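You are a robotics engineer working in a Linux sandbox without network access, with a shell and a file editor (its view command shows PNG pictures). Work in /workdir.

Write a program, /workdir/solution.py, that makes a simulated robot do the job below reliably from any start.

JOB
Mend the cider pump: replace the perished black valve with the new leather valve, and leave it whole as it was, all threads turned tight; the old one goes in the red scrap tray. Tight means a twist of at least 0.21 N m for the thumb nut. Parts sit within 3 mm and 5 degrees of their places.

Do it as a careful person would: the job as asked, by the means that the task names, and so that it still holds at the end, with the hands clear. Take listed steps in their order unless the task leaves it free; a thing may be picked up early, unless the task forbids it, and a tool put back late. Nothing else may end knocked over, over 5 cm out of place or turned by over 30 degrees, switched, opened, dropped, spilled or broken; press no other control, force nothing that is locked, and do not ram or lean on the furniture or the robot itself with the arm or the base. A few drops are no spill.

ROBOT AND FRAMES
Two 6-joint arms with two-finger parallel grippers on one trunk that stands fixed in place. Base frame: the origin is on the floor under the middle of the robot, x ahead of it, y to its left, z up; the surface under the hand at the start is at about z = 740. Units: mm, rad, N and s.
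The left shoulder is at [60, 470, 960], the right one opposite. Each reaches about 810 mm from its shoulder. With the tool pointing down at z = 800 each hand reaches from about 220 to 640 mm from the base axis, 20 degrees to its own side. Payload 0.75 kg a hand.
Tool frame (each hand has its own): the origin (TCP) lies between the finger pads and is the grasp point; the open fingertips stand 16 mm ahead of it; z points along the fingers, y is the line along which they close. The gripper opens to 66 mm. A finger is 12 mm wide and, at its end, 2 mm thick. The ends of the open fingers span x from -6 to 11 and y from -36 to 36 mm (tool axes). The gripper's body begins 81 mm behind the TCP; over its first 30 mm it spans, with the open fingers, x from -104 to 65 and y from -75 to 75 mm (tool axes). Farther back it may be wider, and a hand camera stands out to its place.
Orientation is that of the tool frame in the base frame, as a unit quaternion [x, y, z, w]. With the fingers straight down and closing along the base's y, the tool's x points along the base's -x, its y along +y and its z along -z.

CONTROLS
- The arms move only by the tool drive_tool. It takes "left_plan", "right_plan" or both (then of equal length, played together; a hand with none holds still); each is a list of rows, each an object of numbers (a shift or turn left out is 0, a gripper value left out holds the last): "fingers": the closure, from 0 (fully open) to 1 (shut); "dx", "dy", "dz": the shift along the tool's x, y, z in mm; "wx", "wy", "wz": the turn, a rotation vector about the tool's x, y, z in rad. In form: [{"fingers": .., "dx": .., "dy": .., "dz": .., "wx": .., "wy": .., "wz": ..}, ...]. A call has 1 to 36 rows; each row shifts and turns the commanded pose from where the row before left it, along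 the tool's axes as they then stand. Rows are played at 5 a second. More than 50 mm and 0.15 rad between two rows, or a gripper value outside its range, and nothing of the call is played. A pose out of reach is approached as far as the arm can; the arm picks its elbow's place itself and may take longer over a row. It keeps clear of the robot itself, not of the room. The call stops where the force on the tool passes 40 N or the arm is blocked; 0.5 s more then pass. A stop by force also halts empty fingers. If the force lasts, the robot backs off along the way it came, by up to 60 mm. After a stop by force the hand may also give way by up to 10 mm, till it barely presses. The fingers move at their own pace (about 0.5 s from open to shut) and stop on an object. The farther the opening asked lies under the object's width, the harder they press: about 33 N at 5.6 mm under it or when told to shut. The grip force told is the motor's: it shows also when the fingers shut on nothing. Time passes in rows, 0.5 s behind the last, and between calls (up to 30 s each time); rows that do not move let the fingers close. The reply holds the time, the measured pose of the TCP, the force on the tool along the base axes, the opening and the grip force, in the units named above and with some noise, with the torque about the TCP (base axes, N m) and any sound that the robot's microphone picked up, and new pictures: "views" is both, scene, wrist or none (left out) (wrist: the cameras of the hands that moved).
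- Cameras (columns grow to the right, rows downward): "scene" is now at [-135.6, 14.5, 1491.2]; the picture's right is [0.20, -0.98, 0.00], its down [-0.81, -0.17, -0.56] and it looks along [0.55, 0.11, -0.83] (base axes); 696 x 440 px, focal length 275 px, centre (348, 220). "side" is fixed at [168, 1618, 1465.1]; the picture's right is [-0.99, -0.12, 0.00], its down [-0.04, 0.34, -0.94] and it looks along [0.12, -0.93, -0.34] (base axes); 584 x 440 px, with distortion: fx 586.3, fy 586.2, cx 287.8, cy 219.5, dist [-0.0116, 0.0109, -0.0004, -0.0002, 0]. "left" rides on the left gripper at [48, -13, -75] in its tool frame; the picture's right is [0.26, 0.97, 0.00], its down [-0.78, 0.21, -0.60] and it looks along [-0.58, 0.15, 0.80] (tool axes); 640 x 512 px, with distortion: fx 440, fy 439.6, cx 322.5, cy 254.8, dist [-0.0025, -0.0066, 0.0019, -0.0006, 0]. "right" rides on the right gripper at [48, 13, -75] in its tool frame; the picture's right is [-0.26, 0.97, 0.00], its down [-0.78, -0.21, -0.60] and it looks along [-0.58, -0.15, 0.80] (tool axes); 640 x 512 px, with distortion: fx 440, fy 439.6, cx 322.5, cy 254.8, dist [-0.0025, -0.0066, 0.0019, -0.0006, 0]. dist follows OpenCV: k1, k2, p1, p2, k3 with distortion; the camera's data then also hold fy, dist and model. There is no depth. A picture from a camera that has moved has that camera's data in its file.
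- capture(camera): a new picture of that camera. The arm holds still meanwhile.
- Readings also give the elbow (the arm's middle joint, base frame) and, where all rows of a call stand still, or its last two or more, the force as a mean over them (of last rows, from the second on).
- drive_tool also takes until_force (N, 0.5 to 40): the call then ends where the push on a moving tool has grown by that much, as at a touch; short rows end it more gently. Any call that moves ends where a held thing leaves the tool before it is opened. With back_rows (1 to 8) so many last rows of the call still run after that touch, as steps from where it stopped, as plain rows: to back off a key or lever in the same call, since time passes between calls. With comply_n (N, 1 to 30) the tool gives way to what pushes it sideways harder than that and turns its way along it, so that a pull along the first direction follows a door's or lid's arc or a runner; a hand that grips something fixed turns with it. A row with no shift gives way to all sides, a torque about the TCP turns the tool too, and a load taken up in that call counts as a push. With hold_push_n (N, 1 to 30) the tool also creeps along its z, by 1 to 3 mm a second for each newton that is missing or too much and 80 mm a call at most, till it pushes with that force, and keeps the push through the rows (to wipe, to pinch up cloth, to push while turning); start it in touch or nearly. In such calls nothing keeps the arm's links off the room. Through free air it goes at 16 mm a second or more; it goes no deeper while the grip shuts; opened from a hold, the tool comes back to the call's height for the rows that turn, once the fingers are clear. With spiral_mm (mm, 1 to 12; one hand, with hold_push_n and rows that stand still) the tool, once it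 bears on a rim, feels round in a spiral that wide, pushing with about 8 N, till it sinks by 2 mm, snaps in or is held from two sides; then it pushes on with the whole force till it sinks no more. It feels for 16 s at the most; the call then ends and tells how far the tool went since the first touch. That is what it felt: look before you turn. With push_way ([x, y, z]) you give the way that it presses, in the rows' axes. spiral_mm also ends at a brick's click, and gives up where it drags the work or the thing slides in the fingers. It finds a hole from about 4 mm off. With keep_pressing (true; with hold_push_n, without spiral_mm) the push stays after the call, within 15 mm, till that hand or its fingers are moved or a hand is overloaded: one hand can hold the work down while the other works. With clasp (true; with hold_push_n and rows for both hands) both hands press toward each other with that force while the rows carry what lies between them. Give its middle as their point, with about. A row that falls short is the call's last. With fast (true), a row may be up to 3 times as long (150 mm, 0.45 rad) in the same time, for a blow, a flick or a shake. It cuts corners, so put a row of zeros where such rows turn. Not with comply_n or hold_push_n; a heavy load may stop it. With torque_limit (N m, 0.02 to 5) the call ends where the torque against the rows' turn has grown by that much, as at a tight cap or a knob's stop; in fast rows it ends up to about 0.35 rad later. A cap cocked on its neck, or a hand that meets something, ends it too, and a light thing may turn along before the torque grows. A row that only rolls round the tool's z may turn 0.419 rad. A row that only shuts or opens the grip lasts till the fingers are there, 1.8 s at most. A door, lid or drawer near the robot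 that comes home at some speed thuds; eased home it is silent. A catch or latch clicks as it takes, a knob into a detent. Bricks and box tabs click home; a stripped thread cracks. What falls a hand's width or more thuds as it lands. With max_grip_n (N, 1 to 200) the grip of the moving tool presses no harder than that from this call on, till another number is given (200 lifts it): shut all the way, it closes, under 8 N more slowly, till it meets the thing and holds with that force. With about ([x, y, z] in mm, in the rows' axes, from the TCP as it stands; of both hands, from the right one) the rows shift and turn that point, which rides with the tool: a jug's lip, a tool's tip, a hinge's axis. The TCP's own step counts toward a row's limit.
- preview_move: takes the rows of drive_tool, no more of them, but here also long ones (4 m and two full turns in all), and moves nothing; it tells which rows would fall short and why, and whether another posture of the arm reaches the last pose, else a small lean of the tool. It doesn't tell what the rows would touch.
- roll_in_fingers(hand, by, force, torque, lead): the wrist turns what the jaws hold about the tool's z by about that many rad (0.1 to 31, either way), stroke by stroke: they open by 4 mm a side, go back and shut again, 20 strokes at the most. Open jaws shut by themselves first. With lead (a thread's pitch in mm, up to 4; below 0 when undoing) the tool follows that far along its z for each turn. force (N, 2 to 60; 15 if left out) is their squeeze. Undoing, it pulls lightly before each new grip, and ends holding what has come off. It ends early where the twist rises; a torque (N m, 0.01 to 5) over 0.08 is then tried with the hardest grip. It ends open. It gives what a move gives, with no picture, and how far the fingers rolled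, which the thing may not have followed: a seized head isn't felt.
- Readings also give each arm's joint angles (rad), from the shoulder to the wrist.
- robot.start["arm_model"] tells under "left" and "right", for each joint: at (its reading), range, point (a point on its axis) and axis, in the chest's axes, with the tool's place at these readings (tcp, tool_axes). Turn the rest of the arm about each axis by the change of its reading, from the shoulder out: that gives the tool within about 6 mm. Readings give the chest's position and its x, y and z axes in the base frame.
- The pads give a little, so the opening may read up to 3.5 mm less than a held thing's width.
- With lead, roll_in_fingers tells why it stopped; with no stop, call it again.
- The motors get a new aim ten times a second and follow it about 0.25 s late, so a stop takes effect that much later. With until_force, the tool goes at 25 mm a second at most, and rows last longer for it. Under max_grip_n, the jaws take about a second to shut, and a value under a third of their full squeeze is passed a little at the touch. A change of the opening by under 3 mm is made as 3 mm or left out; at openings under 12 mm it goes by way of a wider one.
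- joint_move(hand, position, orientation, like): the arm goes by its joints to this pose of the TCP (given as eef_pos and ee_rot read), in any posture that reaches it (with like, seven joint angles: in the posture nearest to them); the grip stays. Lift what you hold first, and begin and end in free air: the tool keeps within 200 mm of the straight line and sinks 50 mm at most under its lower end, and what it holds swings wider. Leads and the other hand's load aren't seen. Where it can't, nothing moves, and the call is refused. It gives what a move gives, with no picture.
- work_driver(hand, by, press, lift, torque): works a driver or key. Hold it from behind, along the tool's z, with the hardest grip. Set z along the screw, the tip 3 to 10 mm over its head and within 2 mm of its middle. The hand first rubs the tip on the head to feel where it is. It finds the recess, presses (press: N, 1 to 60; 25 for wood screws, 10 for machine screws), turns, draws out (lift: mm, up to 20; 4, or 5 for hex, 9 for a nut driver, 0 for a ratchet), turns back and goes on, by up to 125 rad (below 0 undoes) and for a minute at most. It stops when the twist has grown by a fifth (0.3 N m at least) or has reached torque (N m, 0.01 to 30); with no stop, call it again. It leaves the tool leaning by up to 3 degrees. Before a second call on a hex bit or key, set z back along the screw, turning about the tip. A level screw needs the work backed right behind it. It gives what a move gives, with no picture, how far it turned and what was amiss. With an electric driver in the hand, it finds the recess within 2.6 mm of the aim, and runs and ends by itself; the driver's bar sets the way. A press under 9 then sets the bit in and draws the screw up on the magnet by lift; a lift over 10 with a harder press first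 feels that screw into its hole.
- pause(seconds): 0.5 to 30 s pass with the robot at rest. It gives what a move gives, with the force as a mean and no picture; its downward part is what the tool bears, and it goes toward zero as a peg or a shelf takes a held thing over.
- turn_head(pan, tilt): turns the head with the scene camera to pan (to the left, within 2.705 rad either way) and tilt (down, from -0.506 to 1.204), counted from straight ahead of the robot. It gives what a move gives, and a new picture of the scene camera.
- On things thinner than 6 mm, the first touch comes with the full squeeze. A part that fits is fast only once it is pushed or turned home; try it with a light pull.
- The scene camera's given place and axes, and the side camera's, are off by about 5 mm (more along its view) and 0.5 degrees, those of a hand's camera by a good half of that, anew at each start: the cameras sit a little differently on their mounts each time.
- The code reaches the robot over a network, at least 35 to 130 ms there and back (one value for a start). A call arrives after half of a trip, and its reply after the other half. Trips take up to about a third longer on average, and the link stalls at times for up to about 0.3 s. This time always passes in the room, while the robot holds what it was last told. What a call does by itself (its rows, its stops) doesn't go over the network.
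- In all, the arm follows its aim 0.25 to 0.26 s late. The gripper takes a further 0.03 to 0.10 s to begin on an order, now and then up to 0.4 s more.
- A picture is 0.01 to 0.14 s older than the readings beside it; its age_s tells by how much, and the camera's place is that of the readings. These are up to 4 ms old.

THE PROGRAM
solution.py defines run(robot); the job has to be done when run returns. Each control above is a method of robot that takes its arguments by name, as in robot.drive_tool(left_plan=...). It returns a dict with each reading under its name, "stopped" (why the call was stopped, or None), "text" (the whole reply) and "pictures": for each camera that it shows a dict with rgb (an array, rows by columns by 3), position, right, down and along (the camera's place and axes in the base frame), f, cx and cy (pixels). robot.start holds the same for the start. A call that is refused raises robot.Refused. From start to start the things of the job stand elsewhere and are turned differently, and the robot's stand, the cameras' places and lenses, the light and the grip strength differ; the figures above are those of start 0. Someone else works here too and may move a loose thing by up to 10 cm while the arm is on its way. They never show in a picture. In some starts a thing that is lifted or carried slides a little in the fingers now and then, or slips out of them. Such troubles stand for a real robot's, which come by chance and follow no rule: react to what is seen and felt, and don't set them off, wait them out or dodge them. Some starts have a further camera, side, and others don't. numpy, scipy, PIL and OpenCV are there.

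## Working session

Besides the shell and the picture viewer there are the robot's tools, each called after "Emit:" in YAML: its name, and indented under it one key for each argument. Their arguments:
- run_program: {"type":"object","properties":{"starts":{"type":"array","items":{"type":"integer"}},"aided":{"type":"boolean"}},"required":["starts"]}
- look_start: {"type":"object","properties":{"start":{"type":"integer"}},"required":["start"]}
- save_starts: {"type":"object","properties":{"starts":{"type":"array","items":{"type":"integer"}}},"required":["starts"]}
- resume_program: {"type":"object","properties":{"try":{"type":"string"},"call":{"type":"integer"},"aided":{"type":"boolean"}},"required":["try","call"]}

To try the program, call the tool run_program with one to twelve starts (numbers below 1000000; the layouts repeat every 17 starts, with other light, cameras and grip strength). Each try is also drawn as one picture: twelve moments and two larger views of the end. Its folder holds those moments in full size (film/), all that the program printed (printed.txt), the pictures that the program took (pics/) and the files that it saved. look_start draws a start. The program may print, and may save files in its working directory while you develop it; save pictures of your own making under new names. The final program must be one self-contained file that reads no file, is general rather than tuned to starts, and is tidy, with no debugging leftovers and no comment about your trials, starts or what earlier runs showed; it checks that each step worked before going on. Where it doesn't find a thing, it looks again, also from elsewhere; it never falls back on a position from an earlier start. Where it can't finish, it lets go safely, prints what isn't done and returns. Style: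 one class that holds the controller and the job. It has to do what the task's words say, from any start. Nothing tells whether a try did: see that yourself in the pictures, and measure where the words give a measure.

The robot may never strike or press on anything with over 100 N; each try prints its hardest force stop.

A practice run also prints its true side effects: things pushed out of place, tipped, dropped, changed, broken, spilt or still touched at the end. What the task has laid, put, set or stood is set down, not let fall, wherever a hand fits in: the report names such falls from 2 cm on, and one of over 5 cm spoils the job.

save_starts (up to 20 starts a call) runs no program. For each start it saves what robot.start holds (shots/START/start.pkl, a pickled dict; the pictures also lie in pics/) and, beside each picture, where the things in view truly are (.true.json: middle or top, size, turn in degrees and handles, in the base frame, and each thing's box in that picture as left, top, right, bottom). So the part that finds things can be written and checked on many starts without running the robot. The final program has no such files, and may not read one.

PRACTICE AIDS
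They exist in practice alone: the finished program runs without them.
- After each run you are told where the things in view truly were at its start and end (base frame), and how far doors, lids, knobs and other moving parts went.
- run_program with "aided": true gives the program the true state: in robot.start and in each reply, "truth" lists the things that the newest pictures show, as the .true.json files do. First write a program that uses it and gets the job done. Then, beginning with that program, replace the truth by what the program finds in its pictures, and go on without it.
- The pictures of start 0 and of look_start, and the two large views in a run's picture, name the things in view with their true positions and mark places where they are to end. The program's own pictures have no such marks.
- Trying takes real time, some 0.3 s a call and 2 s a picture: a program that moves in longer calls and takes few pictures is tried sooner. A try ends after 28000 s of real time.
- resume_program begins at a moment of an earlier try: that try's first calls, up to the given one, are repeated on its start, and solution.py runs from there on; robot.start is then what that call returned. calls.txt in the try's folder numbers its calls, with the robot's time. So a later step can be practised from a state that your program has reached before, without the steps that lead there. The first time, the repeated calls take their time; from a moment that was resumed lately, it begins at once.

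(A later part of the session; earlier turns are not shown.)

```bash
cd /workdir && cat src/a_geom.py src/b_solid.py src/c_parts.py
```

```text
from functools import partial
from itertools import product, takewhile
from types import SimpleNamespace as Record

import cv2
import numpy as np
from scipy.optimize import least_squares
from scipy.spatial.transform import Rotation

# ---------------------------------------------------------------- geometry

TABLE = 740.0
BENCH = ((200.0, 620.0), (-560.0, 560.0))  # the x and y of the table that the hands can get at
UP = np.array([0.0, 0.0, 1.0])


def turn(vector):
    return Rotation.from_rotvec(np.array(vector, float)).as_matrix()


def turn_of(matrix):
    return Rotation.from_matrix(matrix[:3, :3]).as_rotvec()


def frame(position=(0, 0, 0), rotation=None):
    pose = np.eye(4)
    pose[:3, 3] = position
    if rotation is not None:
        pose[:3, :3] = rotation
    return pose


def inverse(pose):
    return frame(-pose[:3, :3].T @ pose[:3, 3], pose[:3, :3].T)


def apply(pose, points):
    return np.asarray(points, float) @ pose[:3, :3].T + pose[:3, 3]


def unit(vector):
    vector = np.asarray(vector, float)
    return vector / (np.linalg.norm(vector, axis=-1, keepdims=True) + 1e-12)


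def wrap(angle):
    return (angle + np.pi) % (2 * np.pi) - np.pi


def heading(vector):
    return float(np.arctan2(vector[1], vector[0]))


def level(angle):
    return np.array([np.cos(angle), np.sin(angle), 0.0])


def aligning(a, b):
    """The least rotation that takes direction a to direction b."""
    axis = np.cross(unit(a), unit(b))
    return turn(unit(axis) * np.arctan2(np.linalg.norm(axis), unit(a) @ unit(b)))


def nudged(pose, step, pivot):
    """The pose shifted by step[:3] and turned by step[3:] about the pivot, in the outer axes."""
    rotation = turn(step[3:])
    return frame(pivot + step[:3] + rotation @ (pose[:3, 3] - pivot), rotation @ pose[:3, :3])


def gap(pose, goal, point):
    """The shift of a point that rides with the pose, and the turn, that lead to the goal."""
    return np.r_[apply(goal, point) - apply(pose, point), turn_of(goal @ inverse(pose))]


def standing(x, y, z, yaw=0.0):
    return frame((x, y, z), turn(UP * yaw))


def backed(tool, back=0.0, up=0.0):
    """The tool's pose drawn back along its fingers and raised."""
    return frame(UP * up - tool[:3, 2] * back) @ tool


# ---------------------------------------------------------------- solids and their outlines

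def round_solid(stuff, radius, low, high, x=0.0, y=0.0, top=None, bore=0.0, rims='lh'):
    """An upright cylinder, cone or tube; rims names those of its low and high rims that show."""
    return Record(stuff=stuff, place=frame((x, y, low)), half=None, radius=radius, bore=bore,
                  top=radius if top is None else top, length=high - low, rims=rims)


def pipe(stuff, radius, start, end, rims=''):
    way = np.subtract(end, start)
    return Record(stuff=stuff, place=frame(start, aligning(UP, way)), half=None, radius=radius,
                  bore=0.0, top=radius, length=np.linalg.norm(way), rims=rims)


def block(stuff, length, width, low, high, x=0.0, y=0.0, rims='lhs'):
    """A box; rims names those of its low, high and side edges that show."""
    return Record(stuff=stuff, place=frame((x, y, (low + high) / 2)),
                  half=np.array([length, width, high - low]) / 2, rims=rims)


def placed(solids, pose):
    return [Record(**{**vars(solid), 'place': pose @ solid.place}) for solid in solids]


def middle_of(solids):
    return np.mean([solid.place[:3, 3] for solid in solids], 0)


def entry(solid, origin, rays):
    """Where each ray origin + t * ray enters the solid (t; inf where it misses)."""
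    back = inverse(solid.place)
    o, d = apply(back, origin), rays @ back[:3, :3].T + 1e-9
    if solid.half is not None:
        a, b = (-solid.half - o) / d, (solid.half - o) / d
        near, far = np.minimum(a, b).max(1), np.maximum(a, b).min(1)
        return np.where((near < far) & (near > 0), near, np.inf)

    def crossing(radius, slope):
        r = radius + slope * o[2]
        qa = d[:, 0] ** 2 + d[:, 1] ** 2 - (slope * d[:, 2]) ** 2
        qb = o[0] * d[:, 0] + o[1] * d[:, 1] - slope * r * d[:, 2]
        square = qb ** 2 - qa * (o[0] ** 2 + o[1] ** 2 - r ** 2)
        root = np.sqrt(np.where(square > 0, square, np.nan))
        return (-qb - root) / qa, (-qb + root) / qa

    slope = (solid.top - solid.radius) / solid.length
    a, b = -o[2] / d[:, 2], (solid.length - o[2]) / d[:, 2]
    near, far = np.minimum(a, b), np.maximum(a, b)
    at = o + near[:, None] * d
    across = np.hypot(at[:, 0], at[:, 1])
    first = np.where((across <= solid.radius + slope * at[:, 2]) & (across >= solid.bore), near, np.inf)
    walls = [crossing(solid.radius, slope)[0]] + ([crossing(solid.bore, 0.0)[1]] if solid.bore else [])
    for wall in walls:
        first = np.where((wall > near) & (wall < far) & (wall < first), wall, first)
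    return np.where(first > 0, first, np.inf)


def cast(scene, origin, rays):
    """The nearest hit of each ray among (solids, pose) pairs, and the stuff that it is made of."""
    depth, stuff = np.full(len(rays), np.inf), np.zeros(len(rays), int)
    for solids, pose in scene:
        back = inverse(pose)
        o, d = apply(back, origin), rays @ back[:3, :3].T
        for solid in solids:
            t = entry(solid, o, d)
            stuff = np.where(t < depth, solid.stuff, stuff)
            depth = np.minimum(t, depth)
    return depth, stuff


def outline(solids, eye, spacing):
    """Points and tangents along the rims, edges and silhouettes of solids as seen from the eye."""
    points, tangents = [], []
    for solid in solids:
        lines, rings = [], []
        if solid.half is not None:
            for axis in range(3):
                for signs in ((1, 1), (1, -1), (-1, 1), (-1, -1)):
                    corner = np.roll((1,) + signs, axis) * solid.half
                    if ('s' if axis == 2 else 'h' if corner[2] > 0 else 'l') in solid.rims:
                        lines.append((corner, corner * np.roll((-1, 1, 1), axis)))
        else:
            o = apply(inverse(solid.place), eye)
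            slope = (solid.top - solid.radius) / solid.length
            cosine = (solid.radius + slope * o[2]) / (np.hypot(o[0], o[1]) + 1e-9)
            if abs(cosine) < 1:
                for side in (-1, 1):
                    out = level(heading(o) + side * np.arccos(cosine))
                    lines.append((out * solid.radius, out * solid.top + UP * solid.length))
            if 'l' in solid.rims:
                rings.append((solid.radius, 0.0))
            if 'h' in solid.rims:
                rings.append((solid.top, solid.length))
            if solid.bore and 'b' in solid.rims:
                rings.append((solid.bore, solid.length))
        local = [np.zeros((0, 6))]
        for a, b in lines:
            count = int(round(np.linalg.norm(b - a) / spacing))
            along = (np.arange(count)[:, None] + 0.5) / max(count, 1)
            local.append(np.hstack([a + along * (b - a), np.tile(unit(b - a), (count, 1))]))
        for radius, z in rings:
            angle = np.linspace(0, 2 * np.pi, max(10, int(2 * np.pi * radius / spacing)), endpoint=False)
            c, s = np.cos(angle), np.sin(angle)
            local.append(np.column_stack([radius * c, radius * s, z + 0 * c, -s, c, 0 * c]))
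        local = np.vstack(local)
        points.append(apply(solid.place, local[:, :3]))
        tangents.append(local[:, 3:] @ solid.place[:3, :3].T)
    return np.vstack(points), np.vstack(tangents)


def distance(solids, pose, points):
    """How far each point lies outside the solids."""
    local, least = apply(inverse(pose), points), np.full(len(points), np.inf)
    for solid in solids:
        at = (local - solid.place[:3, 3]) @ solid.place[:3, :3]
        if solid.half is not None:
            beyond = np.abs(at) - solid.half
        else:
            across = np.hypot(at[:, 0], at[:, 1])
            radius = solid.radius + (solid.top - solid.radius) * np.clip(at[:, 2] / solid.length, 0, 1)
            beyond = np.column_stack([np.maximum(across - radius, (solid.bore or -np.inf) - across),
                                      np.abs(at[:, 2] - solid.length / 2) - solid.length / 2])
        least = np.minimum(least, np.linalg.norm(np.maximum(beyond, 0), axis=1) + np.minimum(beyond.max(1), 0))
    return least


def skin(solids, spacing):
    """Points all over the faces of the solids."""
    found = []
    for solid in solids:
        if solid.half is not None:
            grid = np.stack(np.meshgrid(*[np.linspace(-half, half, int(2 * half / spacing) + 2)
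                                          for half in solid.half]), -1).reshape(-1, 3)
            local = grid[(np.abs(grid) >= solid.half).any(1)]
        else:
            rings = [(solid.radius + (solid.top - solid.radius) * share, solid.length * share)
                     for share in np.linspace(0, 1, int(solid.length / spacing) + 2)]
            rings += [(radius, z) for outer, z in ((solid.radius, 0), (solid.top, solid.length))
                      for radius in np.arange(outer - spacing, solid.bore, -spacing)]
            local = np.array([level(angle) * radius + UP * z for radius, z in rings
                              for angle in np.linspace(0, 2 * np.pi, int(6.3 * radius / spacing) + 3)[1:]])
        found.append(apply(solid.place, local))
    return np.vstack(found)

# ---------------------------------------------------------------- the parts, each about its own bottom middle
# In the foot's axes x runs along the line of the two tie rods and the spout points along -y.

OTHER, WOOD, STEEL, GREEN, COPPER, BRASS, LEATHER, RED, RUBBER = range(9)
ROD_X, ROD_TOP, THREAD_TOP, THREAD_PITCH = 58.0, 163.0, 162.35, 1.25

FOOT = [block(WOOD, 219, 149.3, 0.4, 26.2), block(GREEN, 138, 28, 26, 38, rims=''),
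        round_solid(GREEN, 39.9, 26, 38, rims='l'), round_solid(GREEN, 39.9, 38, 42.8, top=35.5, rims=''),
        round_solid(GREEN, 35.9, 42.8, 51.6, bore=28.9, rims='lhb'), pipe(BRASS, 6.8, (0, 30, 35), (0, 72, 35))]
HEAD = [round_solid(GREEN, 28.9, 0, 9.8), round_solid(GREEN, 16.9, 9.8, 23, rims='h'),
        pipe(BRASS, 5.5, (0, -15, 16.6), (0, -45.5, 18.2)), pipe(BRASS, 5.5, (0, -45.5, 18.2), (0, -57.2, 9.6)),
        pipe(BRASS, 5.5, (0, -57.2, 9.6), (0, -60.4, -1.5))]
GUARD = [round_solid(STEEL, 21.9, 0, 4.2, bore=17.4, rims='lhb'), round_solid(STEEL, 22, 20, 27)]
TRAY = [block(RED, 126.6, 126.6, 0, 4, rims='')]
for sign in (-1, 1):
    FOOT += [pipe(GREEN, 6.2, (-69, sign * 14, 31.9), (69, sign * 14, 31.9)),
             pipe(GREEN, 6.2, (sign * 69, -14, 31.9), (sign * 69, 14, 31.9)),
             round_solid(STEEL, 6.85, 38, 43.8, sign * ROD_X),
             round_solid(STEEL, 3.85, 43.8, ROD_TOP, sign * ROD_X, rims='')]
    GUARD += [block(STEEL, 4, 10, 4, 20, x=sign * 19.5, rims='s'), block(STEEL, 10, 4, 4, 20, y=sign * 19.5, rims='s')]
    HEAD += [round_solid(GREEN, 11.8, 0, 9.8, sign * ROD_X), block(GREEN, 24, 17.7, 0, 9.6, sign * 38.3)]
    TRAY += [block(RED, 0.6, 110, 0, 25, x=sign * 64.3, rims='lh'),
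             block(RED, 110, 0.6, 0, 25, y=sign * 64.3, rims='lh')]
BARREL = [round_solid(COPPER, 27.8, 0, 100, bore=24.3, rims='lhb')]
PLUNGER = [round_solid(OTHER, 19.8, 0, 13, top=23.3, rims='l'), round_solid(OTHER, 23.3, 13, 20.5, rims='h'),
           round_solid(STEEL, 5.8, 20.5, 113, rims=''), round_solid(WOOD, 11.9, 113, 125, rims='l'),
           round_solid(WOOD, 11.9, 125, 131, top=18, rims=''), round_solid(WOOD, 18, 131, 145, rims=''),
           round_solid(WOOD, 18, 145, 149, top=15.5, rims=''), round_solid(WOOD, 15.5, 149, 151.5, top=5, rims='')]
NUT = [round_solid(BRASS, 9, 0, 6.4, rims='l'), round_solid(BRASS, 14, 6.4, 17.7, bore=4, rims='lhb')]
NEW_VALVE = [round_solid(LEATHER, 27, 0, 3.6), round_solid(BRASS, 12.6, 3.6, 17.7)]
OLD_VALVE = [round_solid(RUBBER, 27, 0, 3.6), round_solid(RUBBER, 12.6, 3.6, 17.7, rims='h')]
DISH = [round_solid(OTHER, 76, 0, 12, bore=48)]
ROBOT = [block(OTHER, 600, 1400, 700, 832, x=-110)] + [round_solid(OTHER, 70, 832, 1050, 60, y) for y in (-470, 470)]


def part(solids, quality=0.5, colour=0.4, yaws=(0.0,), weight=0.0, **grip):
    """A part counts as seen from that quality and colour of fit on, and is sought at those yaws.

    It is gripped with the pad point (tool axes) on its axis at height, from jaws opened to opening, which then
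    read within widths. The tool has one of the leans, comes in from the standoff, and frees the part by a lift.
    On the way to its seat it passes gates: heights at which it starts, is through and stops, and the part to follow."""
    points = skin(solids, 9.0)
    return Record(solids=solids, skin=points, radius=np.hypot(*points.T[:2]).max(), top=points[:, 2].max(),
                  quality=quality, colour=colour, yaws=yaws, weight=weight, **grip)


NUT_GRIP = dict(pad=(0, 0, 8), height=12, opening=38, widths=(22, 30), leans=(0, 0.2, 0.4, 0.55), lift=20,
                standoff=32)
VALVE_GRIP = dict(pad=(2, 0, 12), height=13, opening=40, widths=(18, 27), leans=(0.6, 0.75, 0.9, 0.3, 0), lift=32,
                  standoff=50, gates=[(15, 7, 1, 'foot')])
NUTS, TALL = ('first nut', 'second nut'), ('barrel', 'plunger')
PARTS = {
    'foot': part(FOOT, colour=0.3, yaws=np.arange(-12, 0) * np.pi / 12),
    'tray': part(TRAY, quality=0.55, yaws=np.arange(6) * np.pi / 12),
    'head': part(HEAD, colour=0.0, weight=2.8), 'dish': part(DISH),
    'plunger': part(PLUNGER, colour=0.0, yaws=np.arange(24) * np.pi / 12, weight=3.0, pad=(0, 0, 5), height=138,
                    opening=56, widths=(30, 40), leans=(1.0, 0.75, 1.25), lift=100, standoff=45,
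                    gates=[(68, 7, -2, 'foot')]),
    'barrel': part(BARREL, quality=0.62, colour=0.55, weight=5.2, pad=(2, 0, 5), height=85, opening=66,
                   widths=(50, 58), leans=(0.9, 0.65, 1.15), lift=42, standoff=55,
                   gates=[(32, 23, 14, 'guard'), (11, 3.5, -2, 'foot')]),
    'guard': part(GUARD, quality=0.6, yaws=np.arange(4) * np.pi / 8, pad=(2, 0, 6), height=23.5, opening=58,
                  widths=(39, 48), leans=(0.6, 0.75, 0.9), lift=30, standoff=50, gates=[(18, 8, 1, 'foot')]),
    'old valve': part(OLD_VALVE, quality=0.55, **VALVE_GRIP),
    'new valve': part(NEW_VALVE, quality=0.6, colour=0.3, **VALVE_GRIP),
    **{name: part(NUT, quality=0.55, colour=0.2, **NUT_GRIP) for name in NUTS}}

# Where each part belongs, in the foot's axes.
SEATS = {'old valve': frame((0, 0, 42)), 'new valve': frame((0, 0, 42)), 'guard': frame((0, 0, 46)),
         'barrel': frame((0, 0, 46)), 'plunger': frame((0, 0, 73)), 'head': frame((0, 0, 146)),
         NUTS[0]: frame((-ROD_X, 0, 156)), NUTS[1]: frame((ROD_X, 0, 156))}
HEAD_ON_PISTON = frame((0, 0, 26))
TRAY_FLOOR = frame((0, 0, 4))


def grasp(name, way, lean):
    """The tool's pose, in the part's axes, that grips it from that heading and with that lean."""
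    axes = aimed(way, lean)
    return frame(UP * PARTS[name].height - axes @ PARTS[name].pad, axes)
```

```bash
cd /workdir && cat src/d_view.py src/e_arm.py
```

```text
# ---------------------------------------------------------------- pictures

def make_view(picture, pose):
    """An undistorted picture whose camera stands at the pose (axes: right, down, along)."""
    focal = np.array([picture['f'], picture.get('fy', picture['f'])], float)
    centre = np.array([picture['cx'], picture['cy']], float)
    rgb = np.ascontiguousarray(picture['rgb'][..., :3])
    if picture.get('dist') is not None:
        lens = np.array([[focal[0], 0, centre[0]], [0, focal[1], centre[1]], [0, 0, 1]])
        rgb = cv2.undistort(rgb, lens, np.array(picture['dist'], float))
    tone = cv2.GaussianBlur(16 * np.sqrt(rgb.astype(np.float32)), (0, 0), 0.7)
    free = np.zeros(rgb.shape[:2], bool)
    free[5:-5, 5:-5] = True
    return Record(rgb=rgb, tone=tone, focal=focal, centre=centre, pose=pose, free=free, clues=None)


def camera_pose(picture):
    axes = np.column_stack([picture['right'], picture['down'], picture['along']])
    return frame(picture['position'], Rotation.from_matrix(axes).as_matrix())


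def project(view, points):
    seen = apply(inverse(view.pose), points)
    return seen[..., :2] / np.maximum(seen[..., 2:], 1.0) * view.focal + view.centre


def rays_of(view, pixels):
    flat = (np.asarray(pixels, float) - view.centre) / view.focal
    return np.concatenate([flat, np.ones(flat.shape[:-1] + (1,))], -1) @ view.pose[:3, :3].T


def on_level(view, pixels, z):
    rays, eye = rays_of(view, pixels), view.pose[:3, 3]
    return eye + rays * (z - eye[2]) / np.minimum(rays[..., 2:], -1e-3)


def pick(image, pixels):
    column = np.clip(np.rint(pixels[..., 0]).astype(int), 0, image.shape[1] - 1)
    row = np.clip(np.rint(pixels[..., 1]).astype(int), 0, image.shape[0] - 1)
    return image[row, column]


def image_normals(view, points, tangents):
    pixels = project(view, points)
    along = unit(project(view, points + 0.1 * tangents) - pixels)
    return pixels, np.column_stack([along[:, 1], -along[:, 0]])


def profiles(image, pixels, normals, offsets):
    """The picture's values along each normal, averaged a little across it."""
    total = 0
    for side in (-1.5, 0.0, 1.5):
        at = (pixels + side * normals[:, ::-1] * (1, -1))[:, None] + offsets[None, :, None] * normals[:, None]
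        at = at.astype(np.float32)
        total = total + cv2.remap(image, at[..., 0], at[..., 1], cv2.INTER_LINEAR,
                                  borderMode=cv2.BORDER_REPLICATE)
    return total / 3


def best_peak(strength, score, offsets):
    """For each row the offset, between samples, of the peak of strength with the best score."""
    peak = (strength[:, 1:-1] >= strength[:, 2:]) & (strength[:, 1:-1] > strength[:, :-2])
    score = score[:, 1:-1] * peak
    rows, at = np.arange(len(score)), score.argmax(1) + 1
    a, b, c = strength[rows, at - 1], strength[rows, at], strength[rows, at + 1]
    shift = np.clip(0.5 * (a - c) / (a - 2 * b + c - 1e-6), -1, 1) * (offsets[1] - offsets[0])
    return offsets[at] + shift, b * (score.max(1) > 0)


# ---------------------------------------------------------------- the fingers, as the hand camera sees them

FINGER_BACK, FINGER_TIP_BACK = (-26.15, 6.65, -50.0), (-2.07, -0.07, 16.34)
FINGER_TIP_FRONT, FINGER_FRONT = (8.14, 0.02, 16.52), (17.05, 22.3, -30.0)
FINGER_TIP_OUTER = (8.14, 1.38, 16.06)
FINGER_ROOT = [(22, 7, -42), (22, 60, -42), (-26, 7, -50), (-26, 60, -50), (20, 7, -64), (20, 60, -64)]


def finger_points(points, width, side):
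    return (np.array(points, float) + (0, width / 2, 0)) * (1, side, 1)


def calibrate(picture, mount, width):
    """The hand camera's pose in the tool frame, from the straight edges of the open fingers."""
    points, tangents = [], []
    for side in (-1, 1):
        corner = FINGER_TIP_OUTER if side * mount[1, 3] > 0 else FINGER_TIP_FRONT
        for ends, span in (((FINGER_BACK, FINGER_TIP_BACK), (0.1, 0.95, 30)),
                           ((FINGER_TIP_BACK, FINGER_TIP_FRONT), (0.2, 0.8, 12)),
                           ((corner, FINGER_FRONT), (0.06, 0.7, 25))):
            a, b = finger_points(ends, width, side)
            points.append(a + np.linspace(*span)[:, None] * (b - a))
            tangents.append(np.tile(unit(b - a) * side, (span[2], 1)))
    points, tangents = np.vstack(points), np.vstack(tangents)
    view = make_view(picture, mount)
    bright = cv2.GaussianBlur(view.rgb.astype(np.float32), (0, 0), 0.8).max(2)
    spread = np.array([3, 3, 3, 0.004, 0.004, 0.004])
    step = np.zeros(6)
    for reach in (45, 30, 20, 12, 6, 3):
        view.pose = nudged(mount, step, mount[:3, 3])
        pixels, normals = image_normals(view, points, tangents)
        offsets = np.arange(-reach - 4, reach + 4.1, 0.5)
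        values = profiles(bright, pixels, normals, offsets)
        rise = values[:, 8:-4] - values[:, 4:-8]
        shift, strength = best_peak(rise, rise * (values[:, :-12] < 70), offsets[6:-6])
        good = (strength > 15) & pick(view.free, pixels)
        found = pixels + shift[:, None] * normals

        def misfit(trial):
            view.pose = nudged(mount, trial, mount[:3, 3])
            return np.r_[((project(view, points) - found) * normals).sum(1)[good], trial / spread]

        step = least_squares(misfit, step, loss='cauchy', f_scale=max(1, reach / 5), x_scale=spread).x
    return nudged(mount, step, mount[:3, 3]), np.sum(np.abs(misfit(step)[:-6]) < 1.2) / len(points)


def mask_fingers(view, mount, width):
    """Marks the fingers' share of a hand camera's picture as not free."""
    tool_view = Record(pose=mount, focal=view.focal, centre=view.centre)
    mask = np.zeros(view.free.shape, np.uint8)
    blade = [FINGER_BACK, FINGER_TIP_BACK, FINGER_TIP_FRONT, FINGER_TIP_OUTER, FINGER_FRONT, (-29, 7.4, -58),
             (20, 29, -45), (18, 7, -58)]
    for side in (-1, 1):
        for piece in (blade, FINGER_ROOT):
            corners = project(tool_view, finger_points(piece, width, side))
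            cv2.fillConvexPoly(mask, cv2.convexHull(np.rint(corners).astype(np.int32)), 1)
    view.free &= cv2.dilate(mask, np.ones((9, 9), np.uint8)) == 0


# ---------------------------------------------------------------- fitting a part's outline to a picture

def visible_outline(view, solids, pose, others, pixel_spacing):
    eye = view.pose[:3, 3]
    middle = apply(pose, middle_of(solids))
    spacing = pixel_spacing * np.linalg.norm(middle - eye) / view.focal[0]
    points, tangents = outline(solids, apply(inverse(pose), eye), spacing)
    keep = pick(view.free, project(view, apply(pose, points)))
    points, tangents = points[keep], tangents[keep]
    rays = apply(pose, points) - eye
    depth, _ = cast([(solids, pose)] + list(others), eye, rays)
    keep = (1 - depth) * np.linalg.norm(rays, axis=1) < 0.8
    return points[keep], tangents[keep]


def firmness(aside, up, tilt, yaw):
    """The weight of a guess from which a pose may stray by so much."""
    return np.diag(np.array([aside, aside, up, tilt, tilt, yaw]) ** -2.0)


def refine(view, solids, pose, guess, prior, others, reaches):
    """Draws the outline onto the picture's edges; prior is the weight of the guess."""
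    middle = middle_of(solids)
    result = Record(pose=pose, quality=0.0, count=0, weight=prior)
    for reach in reaches:
        points, tangents = visible_outline(view, solids, pose, others, 5.0)
        if len(points) < 15:
            return Record(pose=pose, quality=0.0, count=0, weight=result.weight)
        pixels, normals = image_normals(view, apply(pose, points), tangents @ pose[:3, :3].T)
        offsets = np.arange(-reach - 1.5, reach + 1.6, 0.5)
        values = profiles(view.tone, pixels, normals, offsets)
        rise = np.linalg.norm(values[:, 2:] - values[:, :-2], axis=2)
        offsets = offsets[1:-1]
        shift, strength = best_peak(rise, np.minimum(rise, 25) * np.exp(-(offsets / reach) ** 2), offsets)
        found, trust = pixels + shift[:, None] * normals, np.clip((strength - 3) / 9, 0, 1)
        for _ in range(3):
            spots, pivot = apply(pose, points), apply(pose, middle)
            here = project(view, spots)
            error = ((found - here) * normals).sum(1)
            slope = np.column_stack([((project(view, spots + 0.01 * axis) - here) * normals).sum(1) / 0.01
                                     for axis in np.eye(3)])
            slope = np.hstack([slope, np.cross(spots - pivot, slope)])
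            share = 0.25 * trust / (1 + (error / max(0.8, reach / 3)) ** 2)
            weight = slope.T @ (slope * share[:, None]) + prior
            pull = slope.T @ (share * error) - prior @ gap(guess, pose, middle)
            pose = nudged(pose, np.linalg.solve(weight, pull), pivot)
        near = np.abs(error) < np.maximum(1.5, 0.55 * view.focal[0] / apply(inverse(view.pose), spots)[:, 2])
        result = Record(pose=pose, quality=float(np.mean(trust * near)), count=len(points), weight=weight)
    return result


# For each stuff that has a colour of its own: log(green / red), log(blue / green), and how far each may stray.
HUES = {GREEN: (0.25, -0.18, 0.22, 0.2), COPPER: (-0.65, -0.42, 0.25, 0.2), BRASS: (-0.34, -0.66, 0.25, 0.22),
        LEATHER: (-0.3, -0.45, 0.14, 0.1), RED: (-0.9, -0.11, 0.4, 0.2)}
EDGE_WAYS = 8


def clues(view):
    """Maps from 0 to 1 of the edges in each of their ways, followed by one for the colour of each stuff."""
    if view.clues is None:
        soft = cv2.GaussianBlur(view.tone, (0, 0), 1.8)
        across, down = cv2.Sobel(soft, -1, 1, 0) / 40, cv2.Sobel(soft, -1, 0, 1) / 40
        edges = np.stack([np.minimum(np.linalg.norm(across * np.cos(way) + down * np.sin(way), axis=2), 1)
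                          for way in np.arange(EDGE_WAYS) * np.pi / EDGE_WAYS], -1)
        edges = np.maximum(edges - 0.6 * np.roll(edges, EDGE_WAYS // 2, -1), 0)
        rgb = (soft / 16) ** 2 + 6
        u, v = np.log(rgb[..., 1] / rgb[..., 0]), np.log(rgb[..., 2] / rgb[..., 1])
        colours = np.zeros(u.shape + (RUBBER + 1,), np.float32)
        for stuff, (u0, v0, du, dv) in HUES.items():
            colours[..., stuff] = np.clip(2 - 2 * np.hypot((u - u0) / du, (v - v0) / dv), 0, 1)
        colours[..., RUBBER] = np.clip((110 - rgb.max(2)) / 40, 0, 1)
        view.clues = np.where(view.free[..., None], np.dstack([edges, colours]), 0.1).astype(np.float32)
    return view.clues


def probes(view, solids, pose, others):
    """The points at which a part should show edges and colours, with the clue and the share of each."""
    eye = view.pose[:3, 3]
    points, tangents = visible_outline(view, solids, pose, others, 7.0)
    _, normals = image_normals(view, apply(pose, points), tangents @ pose[:3, :3].T)
    ways = np.rint(np.arctan2(normals[:, 1], normals[:, 0]) * EDGE_WAYS / np.pi).astype(int) % EDGE_WAYS
    corners = project(view, apply(pose, skin(solids, 40)))
    low, high = np.maximum(corners.min(0), 0), np.minimum(corners.max(0), view.rgb.shape[1::-1])
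    pixels = np.stack(np.meshgrid(*np.linspace(low, high, 24).T), -1).reshape(-1, 2)
    rays = rays_of(view, pixels[pick(view.free, pixels)])
    depth, stuff = cast([(solids, pose)], eye, rays)
    keep = (depth < cast(others, eye, rays)[0]) & np.isin(stuff, [*HUES, RUBBER])
    shares = np.r_[np.full(len(ways), 1 / max(len(ways), 1)), np.full(keep.sum(), 0.6 / max(keep.sum(), 1))]
    return (np.vstack([apply(pose, points), eye + rays[keep] * depth[keep, None]]),
            np.r_[ways, EDGE_WAYS + stuff[keep]], shares)


def agreement(view, pixels, layers, shares):
    maps = clues(view)
    columns = np.clip(np.rint(pixels[..., 0]).astype(int), 0, maps.shape[1] - 1)
    rows = np.clip(np.rint(pixels[..., 1]).astype(int), 0, maps.shape[0] - 1)
    return maps[rows, columns, layers] @ shares


def scan(view, solids, yaws, count):
    """The poses on the table at which a standing part best explains the picture, best first."""
    clues(view)
    whole = Record(**{**vars(view), 'free': np.ones((1, 1), bool)})
    size = np.ptp(skin(solids, 40)[:, 0])
    pitch, found = 50 + size / 2, []
    for x in np.arange(BENCH[0][0] + pitch / 2, BENCH[0][1] + pitch / 2, pitch):
        for y in np.arange(BENCH[1][0] + pitch / 2, BENCH[1][1] + pitch / 2, pitch):
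            depth = apply(inverse(view.pose), (x, y, TABLE))[2]
            beside = np.abs(project(view, (x, y, TABLE)) - view.centre) - view.centre
            if not 60 < depth < 750 or beside.max() * depth / view.focal[0] > pitch / 2:
                continue
            steps = np.linspace(-pitch / 2, pitch / 2, min(41, int(pitch / max(size / 30, depth / 180)) + 2))
            shifts = np.stack(np.meshgrid(steps, steps, [0.0]), -1).reshape(-1, 1, 3)
            for yaw in yaws:
                points, layers, shares = probes(whole, solids, standing(x, y, TABLE, yaw), ())
                score = agreement(view, project(view, points + shifts), layers, shares)
                found.append((score.max(), frame(shifts[score.argmax(), 0]) @ standing(x, y, TABLE, yaw)))
    return [pose for _, pose in sorted(found, key=lambda item: -item[0])[:count]]


def likely_shifts(view, solids, pose, others, reach, count):
    """The shifts in the picture, up to reach pixels, at which the part meets most clues."""
    points, layers, shares = probes(view, solids, pose, others)
    if len(points) < 10:
        return []
    pixels, steps = project(view, points), np.arange(-(reach // 3), reach // 3 + 1) * 3.0
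    shifts = np.stack(np.meshgrid(steps, steps), -1)
    score = agreement(view, pixels + shifts[:, :, None], layers, shares)
    peaks = np.argwhere(score >= cv2.dilate(score, np.ones((5, 5), np.uint8)))
    return [shifts[row, column] for row, column in peaks[np.argsort(-score[tuple(peaks.T)])[:count]]]


def fit(view, solids, guess, prior, others=(), reach=0, tries=3):
    """The pose of a part near the guess, searched up to reach pixels away, and how well it fits."""
    starts = [guess]
    middle = apply(guess, middle_of(solids))
    depth = apply(inverse(view.pose), middle)[2]
    for shift in likely_shifts(view, solids, guess, others, reach, tries) if reach else []:
        starts.append(frame(view.pose[:3, :2] @ (shift * depth / view.focal)) @ guess)
    rough = [refine(view, solids, start, guess, prior, others, (10, 8, 6, 4)) for start in starts]
    most = max(1, max(result.count for result in rough))
    strays = [gap(guess, result.pose, middle_of(solids)) for result in rough]
    best = rough[np.argmax([result.quality * np.sqrt(result.count / most) * np.exp(-stray @ prior @ stray / 50)
                            for result, stray in zip(rough, strays)])]
    best = refine(view, solids, best.pose, guess, prior, others, (5, 4, 3, 2.5))
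    points, layers, _ = probes(view, solids, best.pose, others)
    coloured = layers >= EDGE_WAYS
    best.colour = agreement(view, project(view, points), layers, coloured / coloured.sum()) if coloured.any() else 1.0
    return best


# ---------------------------------------------------------------- the arms

DOWN = np.diag([-1.0, 1.0, -1.0])
MOVING = [0, 1, 3, 4, 5, 6]


def aimed(way, lean):
    """The tool's axes when it leans from straight down toward the heading way, the jaws closing level."""
    return turn(UP * way) @ turn((0, -lean, 0)) @ DOWN


def make_arm(model, chest):
    """The six moving joints of an arm, as they stand at the model's readings, in the base frame."""
    points = apply(chest, np.array(model['point'])[MOVING])
    return Record(at=np.array(model['at'])[MOVING], limits=np.array(model['range'])[MOVING], points=points,
                  axes=unit(np.array(model['axis'])[MOVING] @ chest[:3, :3].T), shoulder=points[1],
                  tool=chest @ frame(model['tcp'], Rotation.from_matrix(np.array(model['tool_axes']).T).as_matrix()))


def forward(arm, joints):
    """The tool's pose, the joints' points, and how the TCP shifts and the tool turns with each joint."""
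    total, points, axes = np.eye(4), [], []
    turns = Rotation.from_rotvec(arm.axes * (joints - arm.at)[:, None]).as_matrix()
    for point, axis, rotation in zip(arm.points, arm.axes, turns):
        points.append(apply(total, point))
        axes.append(total[:3, :3] @ axis)
        total = total @ frame(point - rotation @ point, rotation)
    tool = total @ arm.tool
    return tool, np.array(points), np.hstack([np.cross(axes, tool[:3, 3] - points), axes]).T


def angle_about(axis, a, b):
    return np.arctan2(axis @ np.cross(a, b), a @ b - (a @ axis) * (b @ axis))


def solve(arm, pose):
    """The joints for a pose, elbow up and wrist bent forward; None if it is out of reach."""
    shoulder, elbow, wrist = arm.points[1], arm.points[2], arm.points[4]
    goal = apply(pose @ inverse(arm.tool), wrist) - shoulder
    upper, fore = elbow - shoulder, wrist - elbow
    cosine = (goal @ goal - upper @ upper - fore @ fore) / (2 * np.linalg.norm(upper) * np.linalg.norm(fore))
    if abs(cosine) >= 1:
        return None
    change = np.zeros(6)
    change[2] = np.arccos(cosine) - angle_about(arm.axes[2], upper, fore)
    change[0] = angle_about(arm.axes[0], wrist - shoulder, goal)
    change[1] = angle_about(arm.axes[1], upper + turn(arm.axes[2] * change[2]) @ fore,
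                            turn(-arm.axes[0] * change[0]) @ goal)
    rest = (turn(arm.axes[0] * change[0]) @ turn(arm.axes[1] * (change[1] + change[2]))).T
    rest = rest @ pose[:3, :3] @ arm.tool[:3, :3].T
    along, pointing = unit(fore), arm.tool[:3, 2]
    change[4] = np.arccos(np.clip(along @ rest @ pointing, -1, 1)) - angle_about(arm.axes[4], along, pointing)
    change[3] = angle_about(arm.axes[3], pointing, rest @ pointing)
    rest = (turn(arm.axes[3] * change[3]) @ turn(arm.axes[4] * change[4])).T @ rest
    change[5] = angle_about(arm.axes[5], arm.tool[:3, 0], rest @ arm.tool[:3, 0])
    return wrap(arm.at + change)


def ease(arm, joints):
    """How far (rad) the joints are from their stops, a straight elbow and a straight wrist."""
    if joints is None:
        return -1.0
    return min(np.min(joints - arm.limits[:, 0]), np.min(arm.limits[:, 1] - joints),
               joints[2] - 0.27, joints[4] - 0.2)


# The tool truly lies off its reading by offsets of the joints, of the arm's stand and of the tool's flange.
ERROR_SPREAD = np.r_[[0.007] * 3, [0.035] * 3, [0.003] * 12, [5.0] * 3, [0.01] * 3, [1.5] * 3, [0.006] * 3]
ERROR_REST = np.r_[[0.7] * 3, [0.004] * 3]


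def carried(offset):
    """How a small shift and turn of a body at one point shows at another point, offset from it."""
    link = np.eye(6)
    link[:3, 3:] = np.cross(np.eye(3), offset).T
    return link


def error_terms(arm, joints):
    tool, _, slopes = forward(arm, joints)
    return np.hstack([slopes, slopes * np.sin(joints), slopes * np.cos(joints),
                      carried(tool[:3, 3] - arm.shoulder), np.kron(np.eye(2), tool[:3, :3])])


# A joint trails its aim by a sag, plus its play in the way that it goes, plus a jerk of chance (rad).
# The terms of that lag are, in sixes: an offset of the commanded pose; and for each joint a passing offset,
# its sag per N m of the arm's weight and of a load, its least play, and its further play per N m.
LAG_MEAN = np.ravel([[0] * 6, [0] * 6, (0, 3.2, 1.5, 7, 2, 0), (0, 3, 3.9, 15.4, 9.2, 0), (2.7, 3, 1, 4, 4, 2.5),
                     (0, 1.8, 1.7, 0, 0, 0)]) / 1000
LAG_SPREAD = np.ravel([(4000, 4000, 7000, 14, 14, 10), [2.5] * 6, (0, 0.8, 1, 4, 4, 0), (0, 0.7, 1, 3.3, 2.3, 0),
                       (0.7, 2, 1.5, 1, 1, 0.8), (0, 0.4, 0.5, 0, 0, 0)]) / 1000
JERK = np.array([0.002, 0.003, 0.003, 0.0025, 0.003, 0.003])
JOINT_SETS = np.array([[number >> joint & 1 for joint in range(6)] for number in range(1, 64)], bool)


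def torques(arm, joints, pull):
    """What each joint bears of the arm's own weight, and of an upward pull of the hand with that force."""
    tool, points, slopes = forward(arm, joints)
    elbow, wrist, hand, tip = (np.cross(slopes[3:].T, spot - points)[:, 2] / 1000
                               for spot in (points[2], points[4], apply(tool, UP * -110), tool[:3, 3]))
    return 6.9 * elbow * (np.arange(6) < 2) + 2.9 * wrist + 8.8 * hand, pull * tip


def reserve(arm, joints, pull):
    """How much more torque (N m) the shoulder could give while the hand pulls upward with that force."""
    weight, load = torques(arm, joints, pull)
    return 10.3 - abs(weight[1] + 0.77 * load[1])


def lag_terms(arm, joints, pivot, pull):
    """How the sag and the play of each joint depend on the terms, while the hand pulls upward with that force."""
    tool, _, slopes = forward(arm, joints)
    weight, load = torques(arm, joints, pull)
    offset = np.linalg.solve(slopes, carried(tool[:3, 3] - pivot))
    return (np.hstack([offset, np.eye(6), np.diag(weight), np.diag(load), np.zeros((6, 12))]),
            np.hstack([np.zeros((6, 24)), np.eye(6), np.diag(np.abs(weight + 0.66 * load))]))


def forget(motors, first, kept):
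    """Keeps only a share of what is known about six terms of the lag."""
    keep = np.ones(len(LAG_MEAN))
    keep[first:first + 6] = kept
    motors.lag = LAG_MEAN + keep * (motors.lag - LAG_MEAN)
    motors.doubt = motors.doubt * np.outer(keep, keep) + np.diag((1 - keep ** 2) * LAG_SPREAD ** 2)


def between(poses, step, angle):
    """The poses with so many more between them that no piece is longer than the step and the angle."""
    dense = poses[:1]
    for a, b in zip(poses, poses[1:]):
        shift, twist = b[:3, 3] - a[:3, 3], turn_of(inverse(a) @ b)
        count = int(max(1, np.ceil(np.linalg.norm(shift) / step), np.ceil(np.linalg.norm(twist) / angle)))
        dense += [frame(a[:3, 3] + shift * share, a[:3, :3] @ turn(twist * share))
                  for share in np.arange(1, count + 1) / count]
    return dense


def paced(arm, path, pace):
    """The joint path cut into rows of about pace mm, shorter at both ends."""
    tools = [forward(arm, joints)[0] for joints in path]
    lengths = [max(np.linalg.norm(b[:3, 3] - a[:3, 3]), min(300, 9 * pace) * np.linalg.norm(turn_of(inverse(a) @ b)))
               for a, b in zip(tools, tools[1:])]
    along = np.cumsum([0] + lengths) + np.arange(len(path)) * 1e-6
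    rows = np.arange(int(along[-1] / pace + 2.5))
    marks = np.cumsum(np.minimum(np.minimum(rows + 1, len(rows) - rows), 2.5))
    return np.column_stack([np.interp(marks / marks[-1] * along[-1], along, column) for column in np.array(path).T])


def rows_through(poses):
    steps = [inverse(a) @ b for a, b in zip(poses, poses[1:])]
    return [dict(zip(('dx', 'dy', 'dz', 'wx', 'wy', 'wz'), map(float, np.r_[step[:3, 3], turn_of(step)])))
            for step in steps]


def best_step(slopes, error):
    """The joint step that best takes out the error, sparing joints since each one that moves also jerks."""
    best = (np.inf, None)
    for chosen in JOINT_SETS:
        step = np.zeros(6)
        part = slopes[:, chosen]
        step[chosen] = np.linalg.solve(part.T @ part + np.eye(chosen.sum()) / 0.05 ** 2, part.T @ error)
        cost = np.sum((slopes @ step - error) ** 2) + np.sum((part * JERK[chosen]) ** 2)
        if cost < best[0]:
            best = (cost, step)
    return best[1]
```

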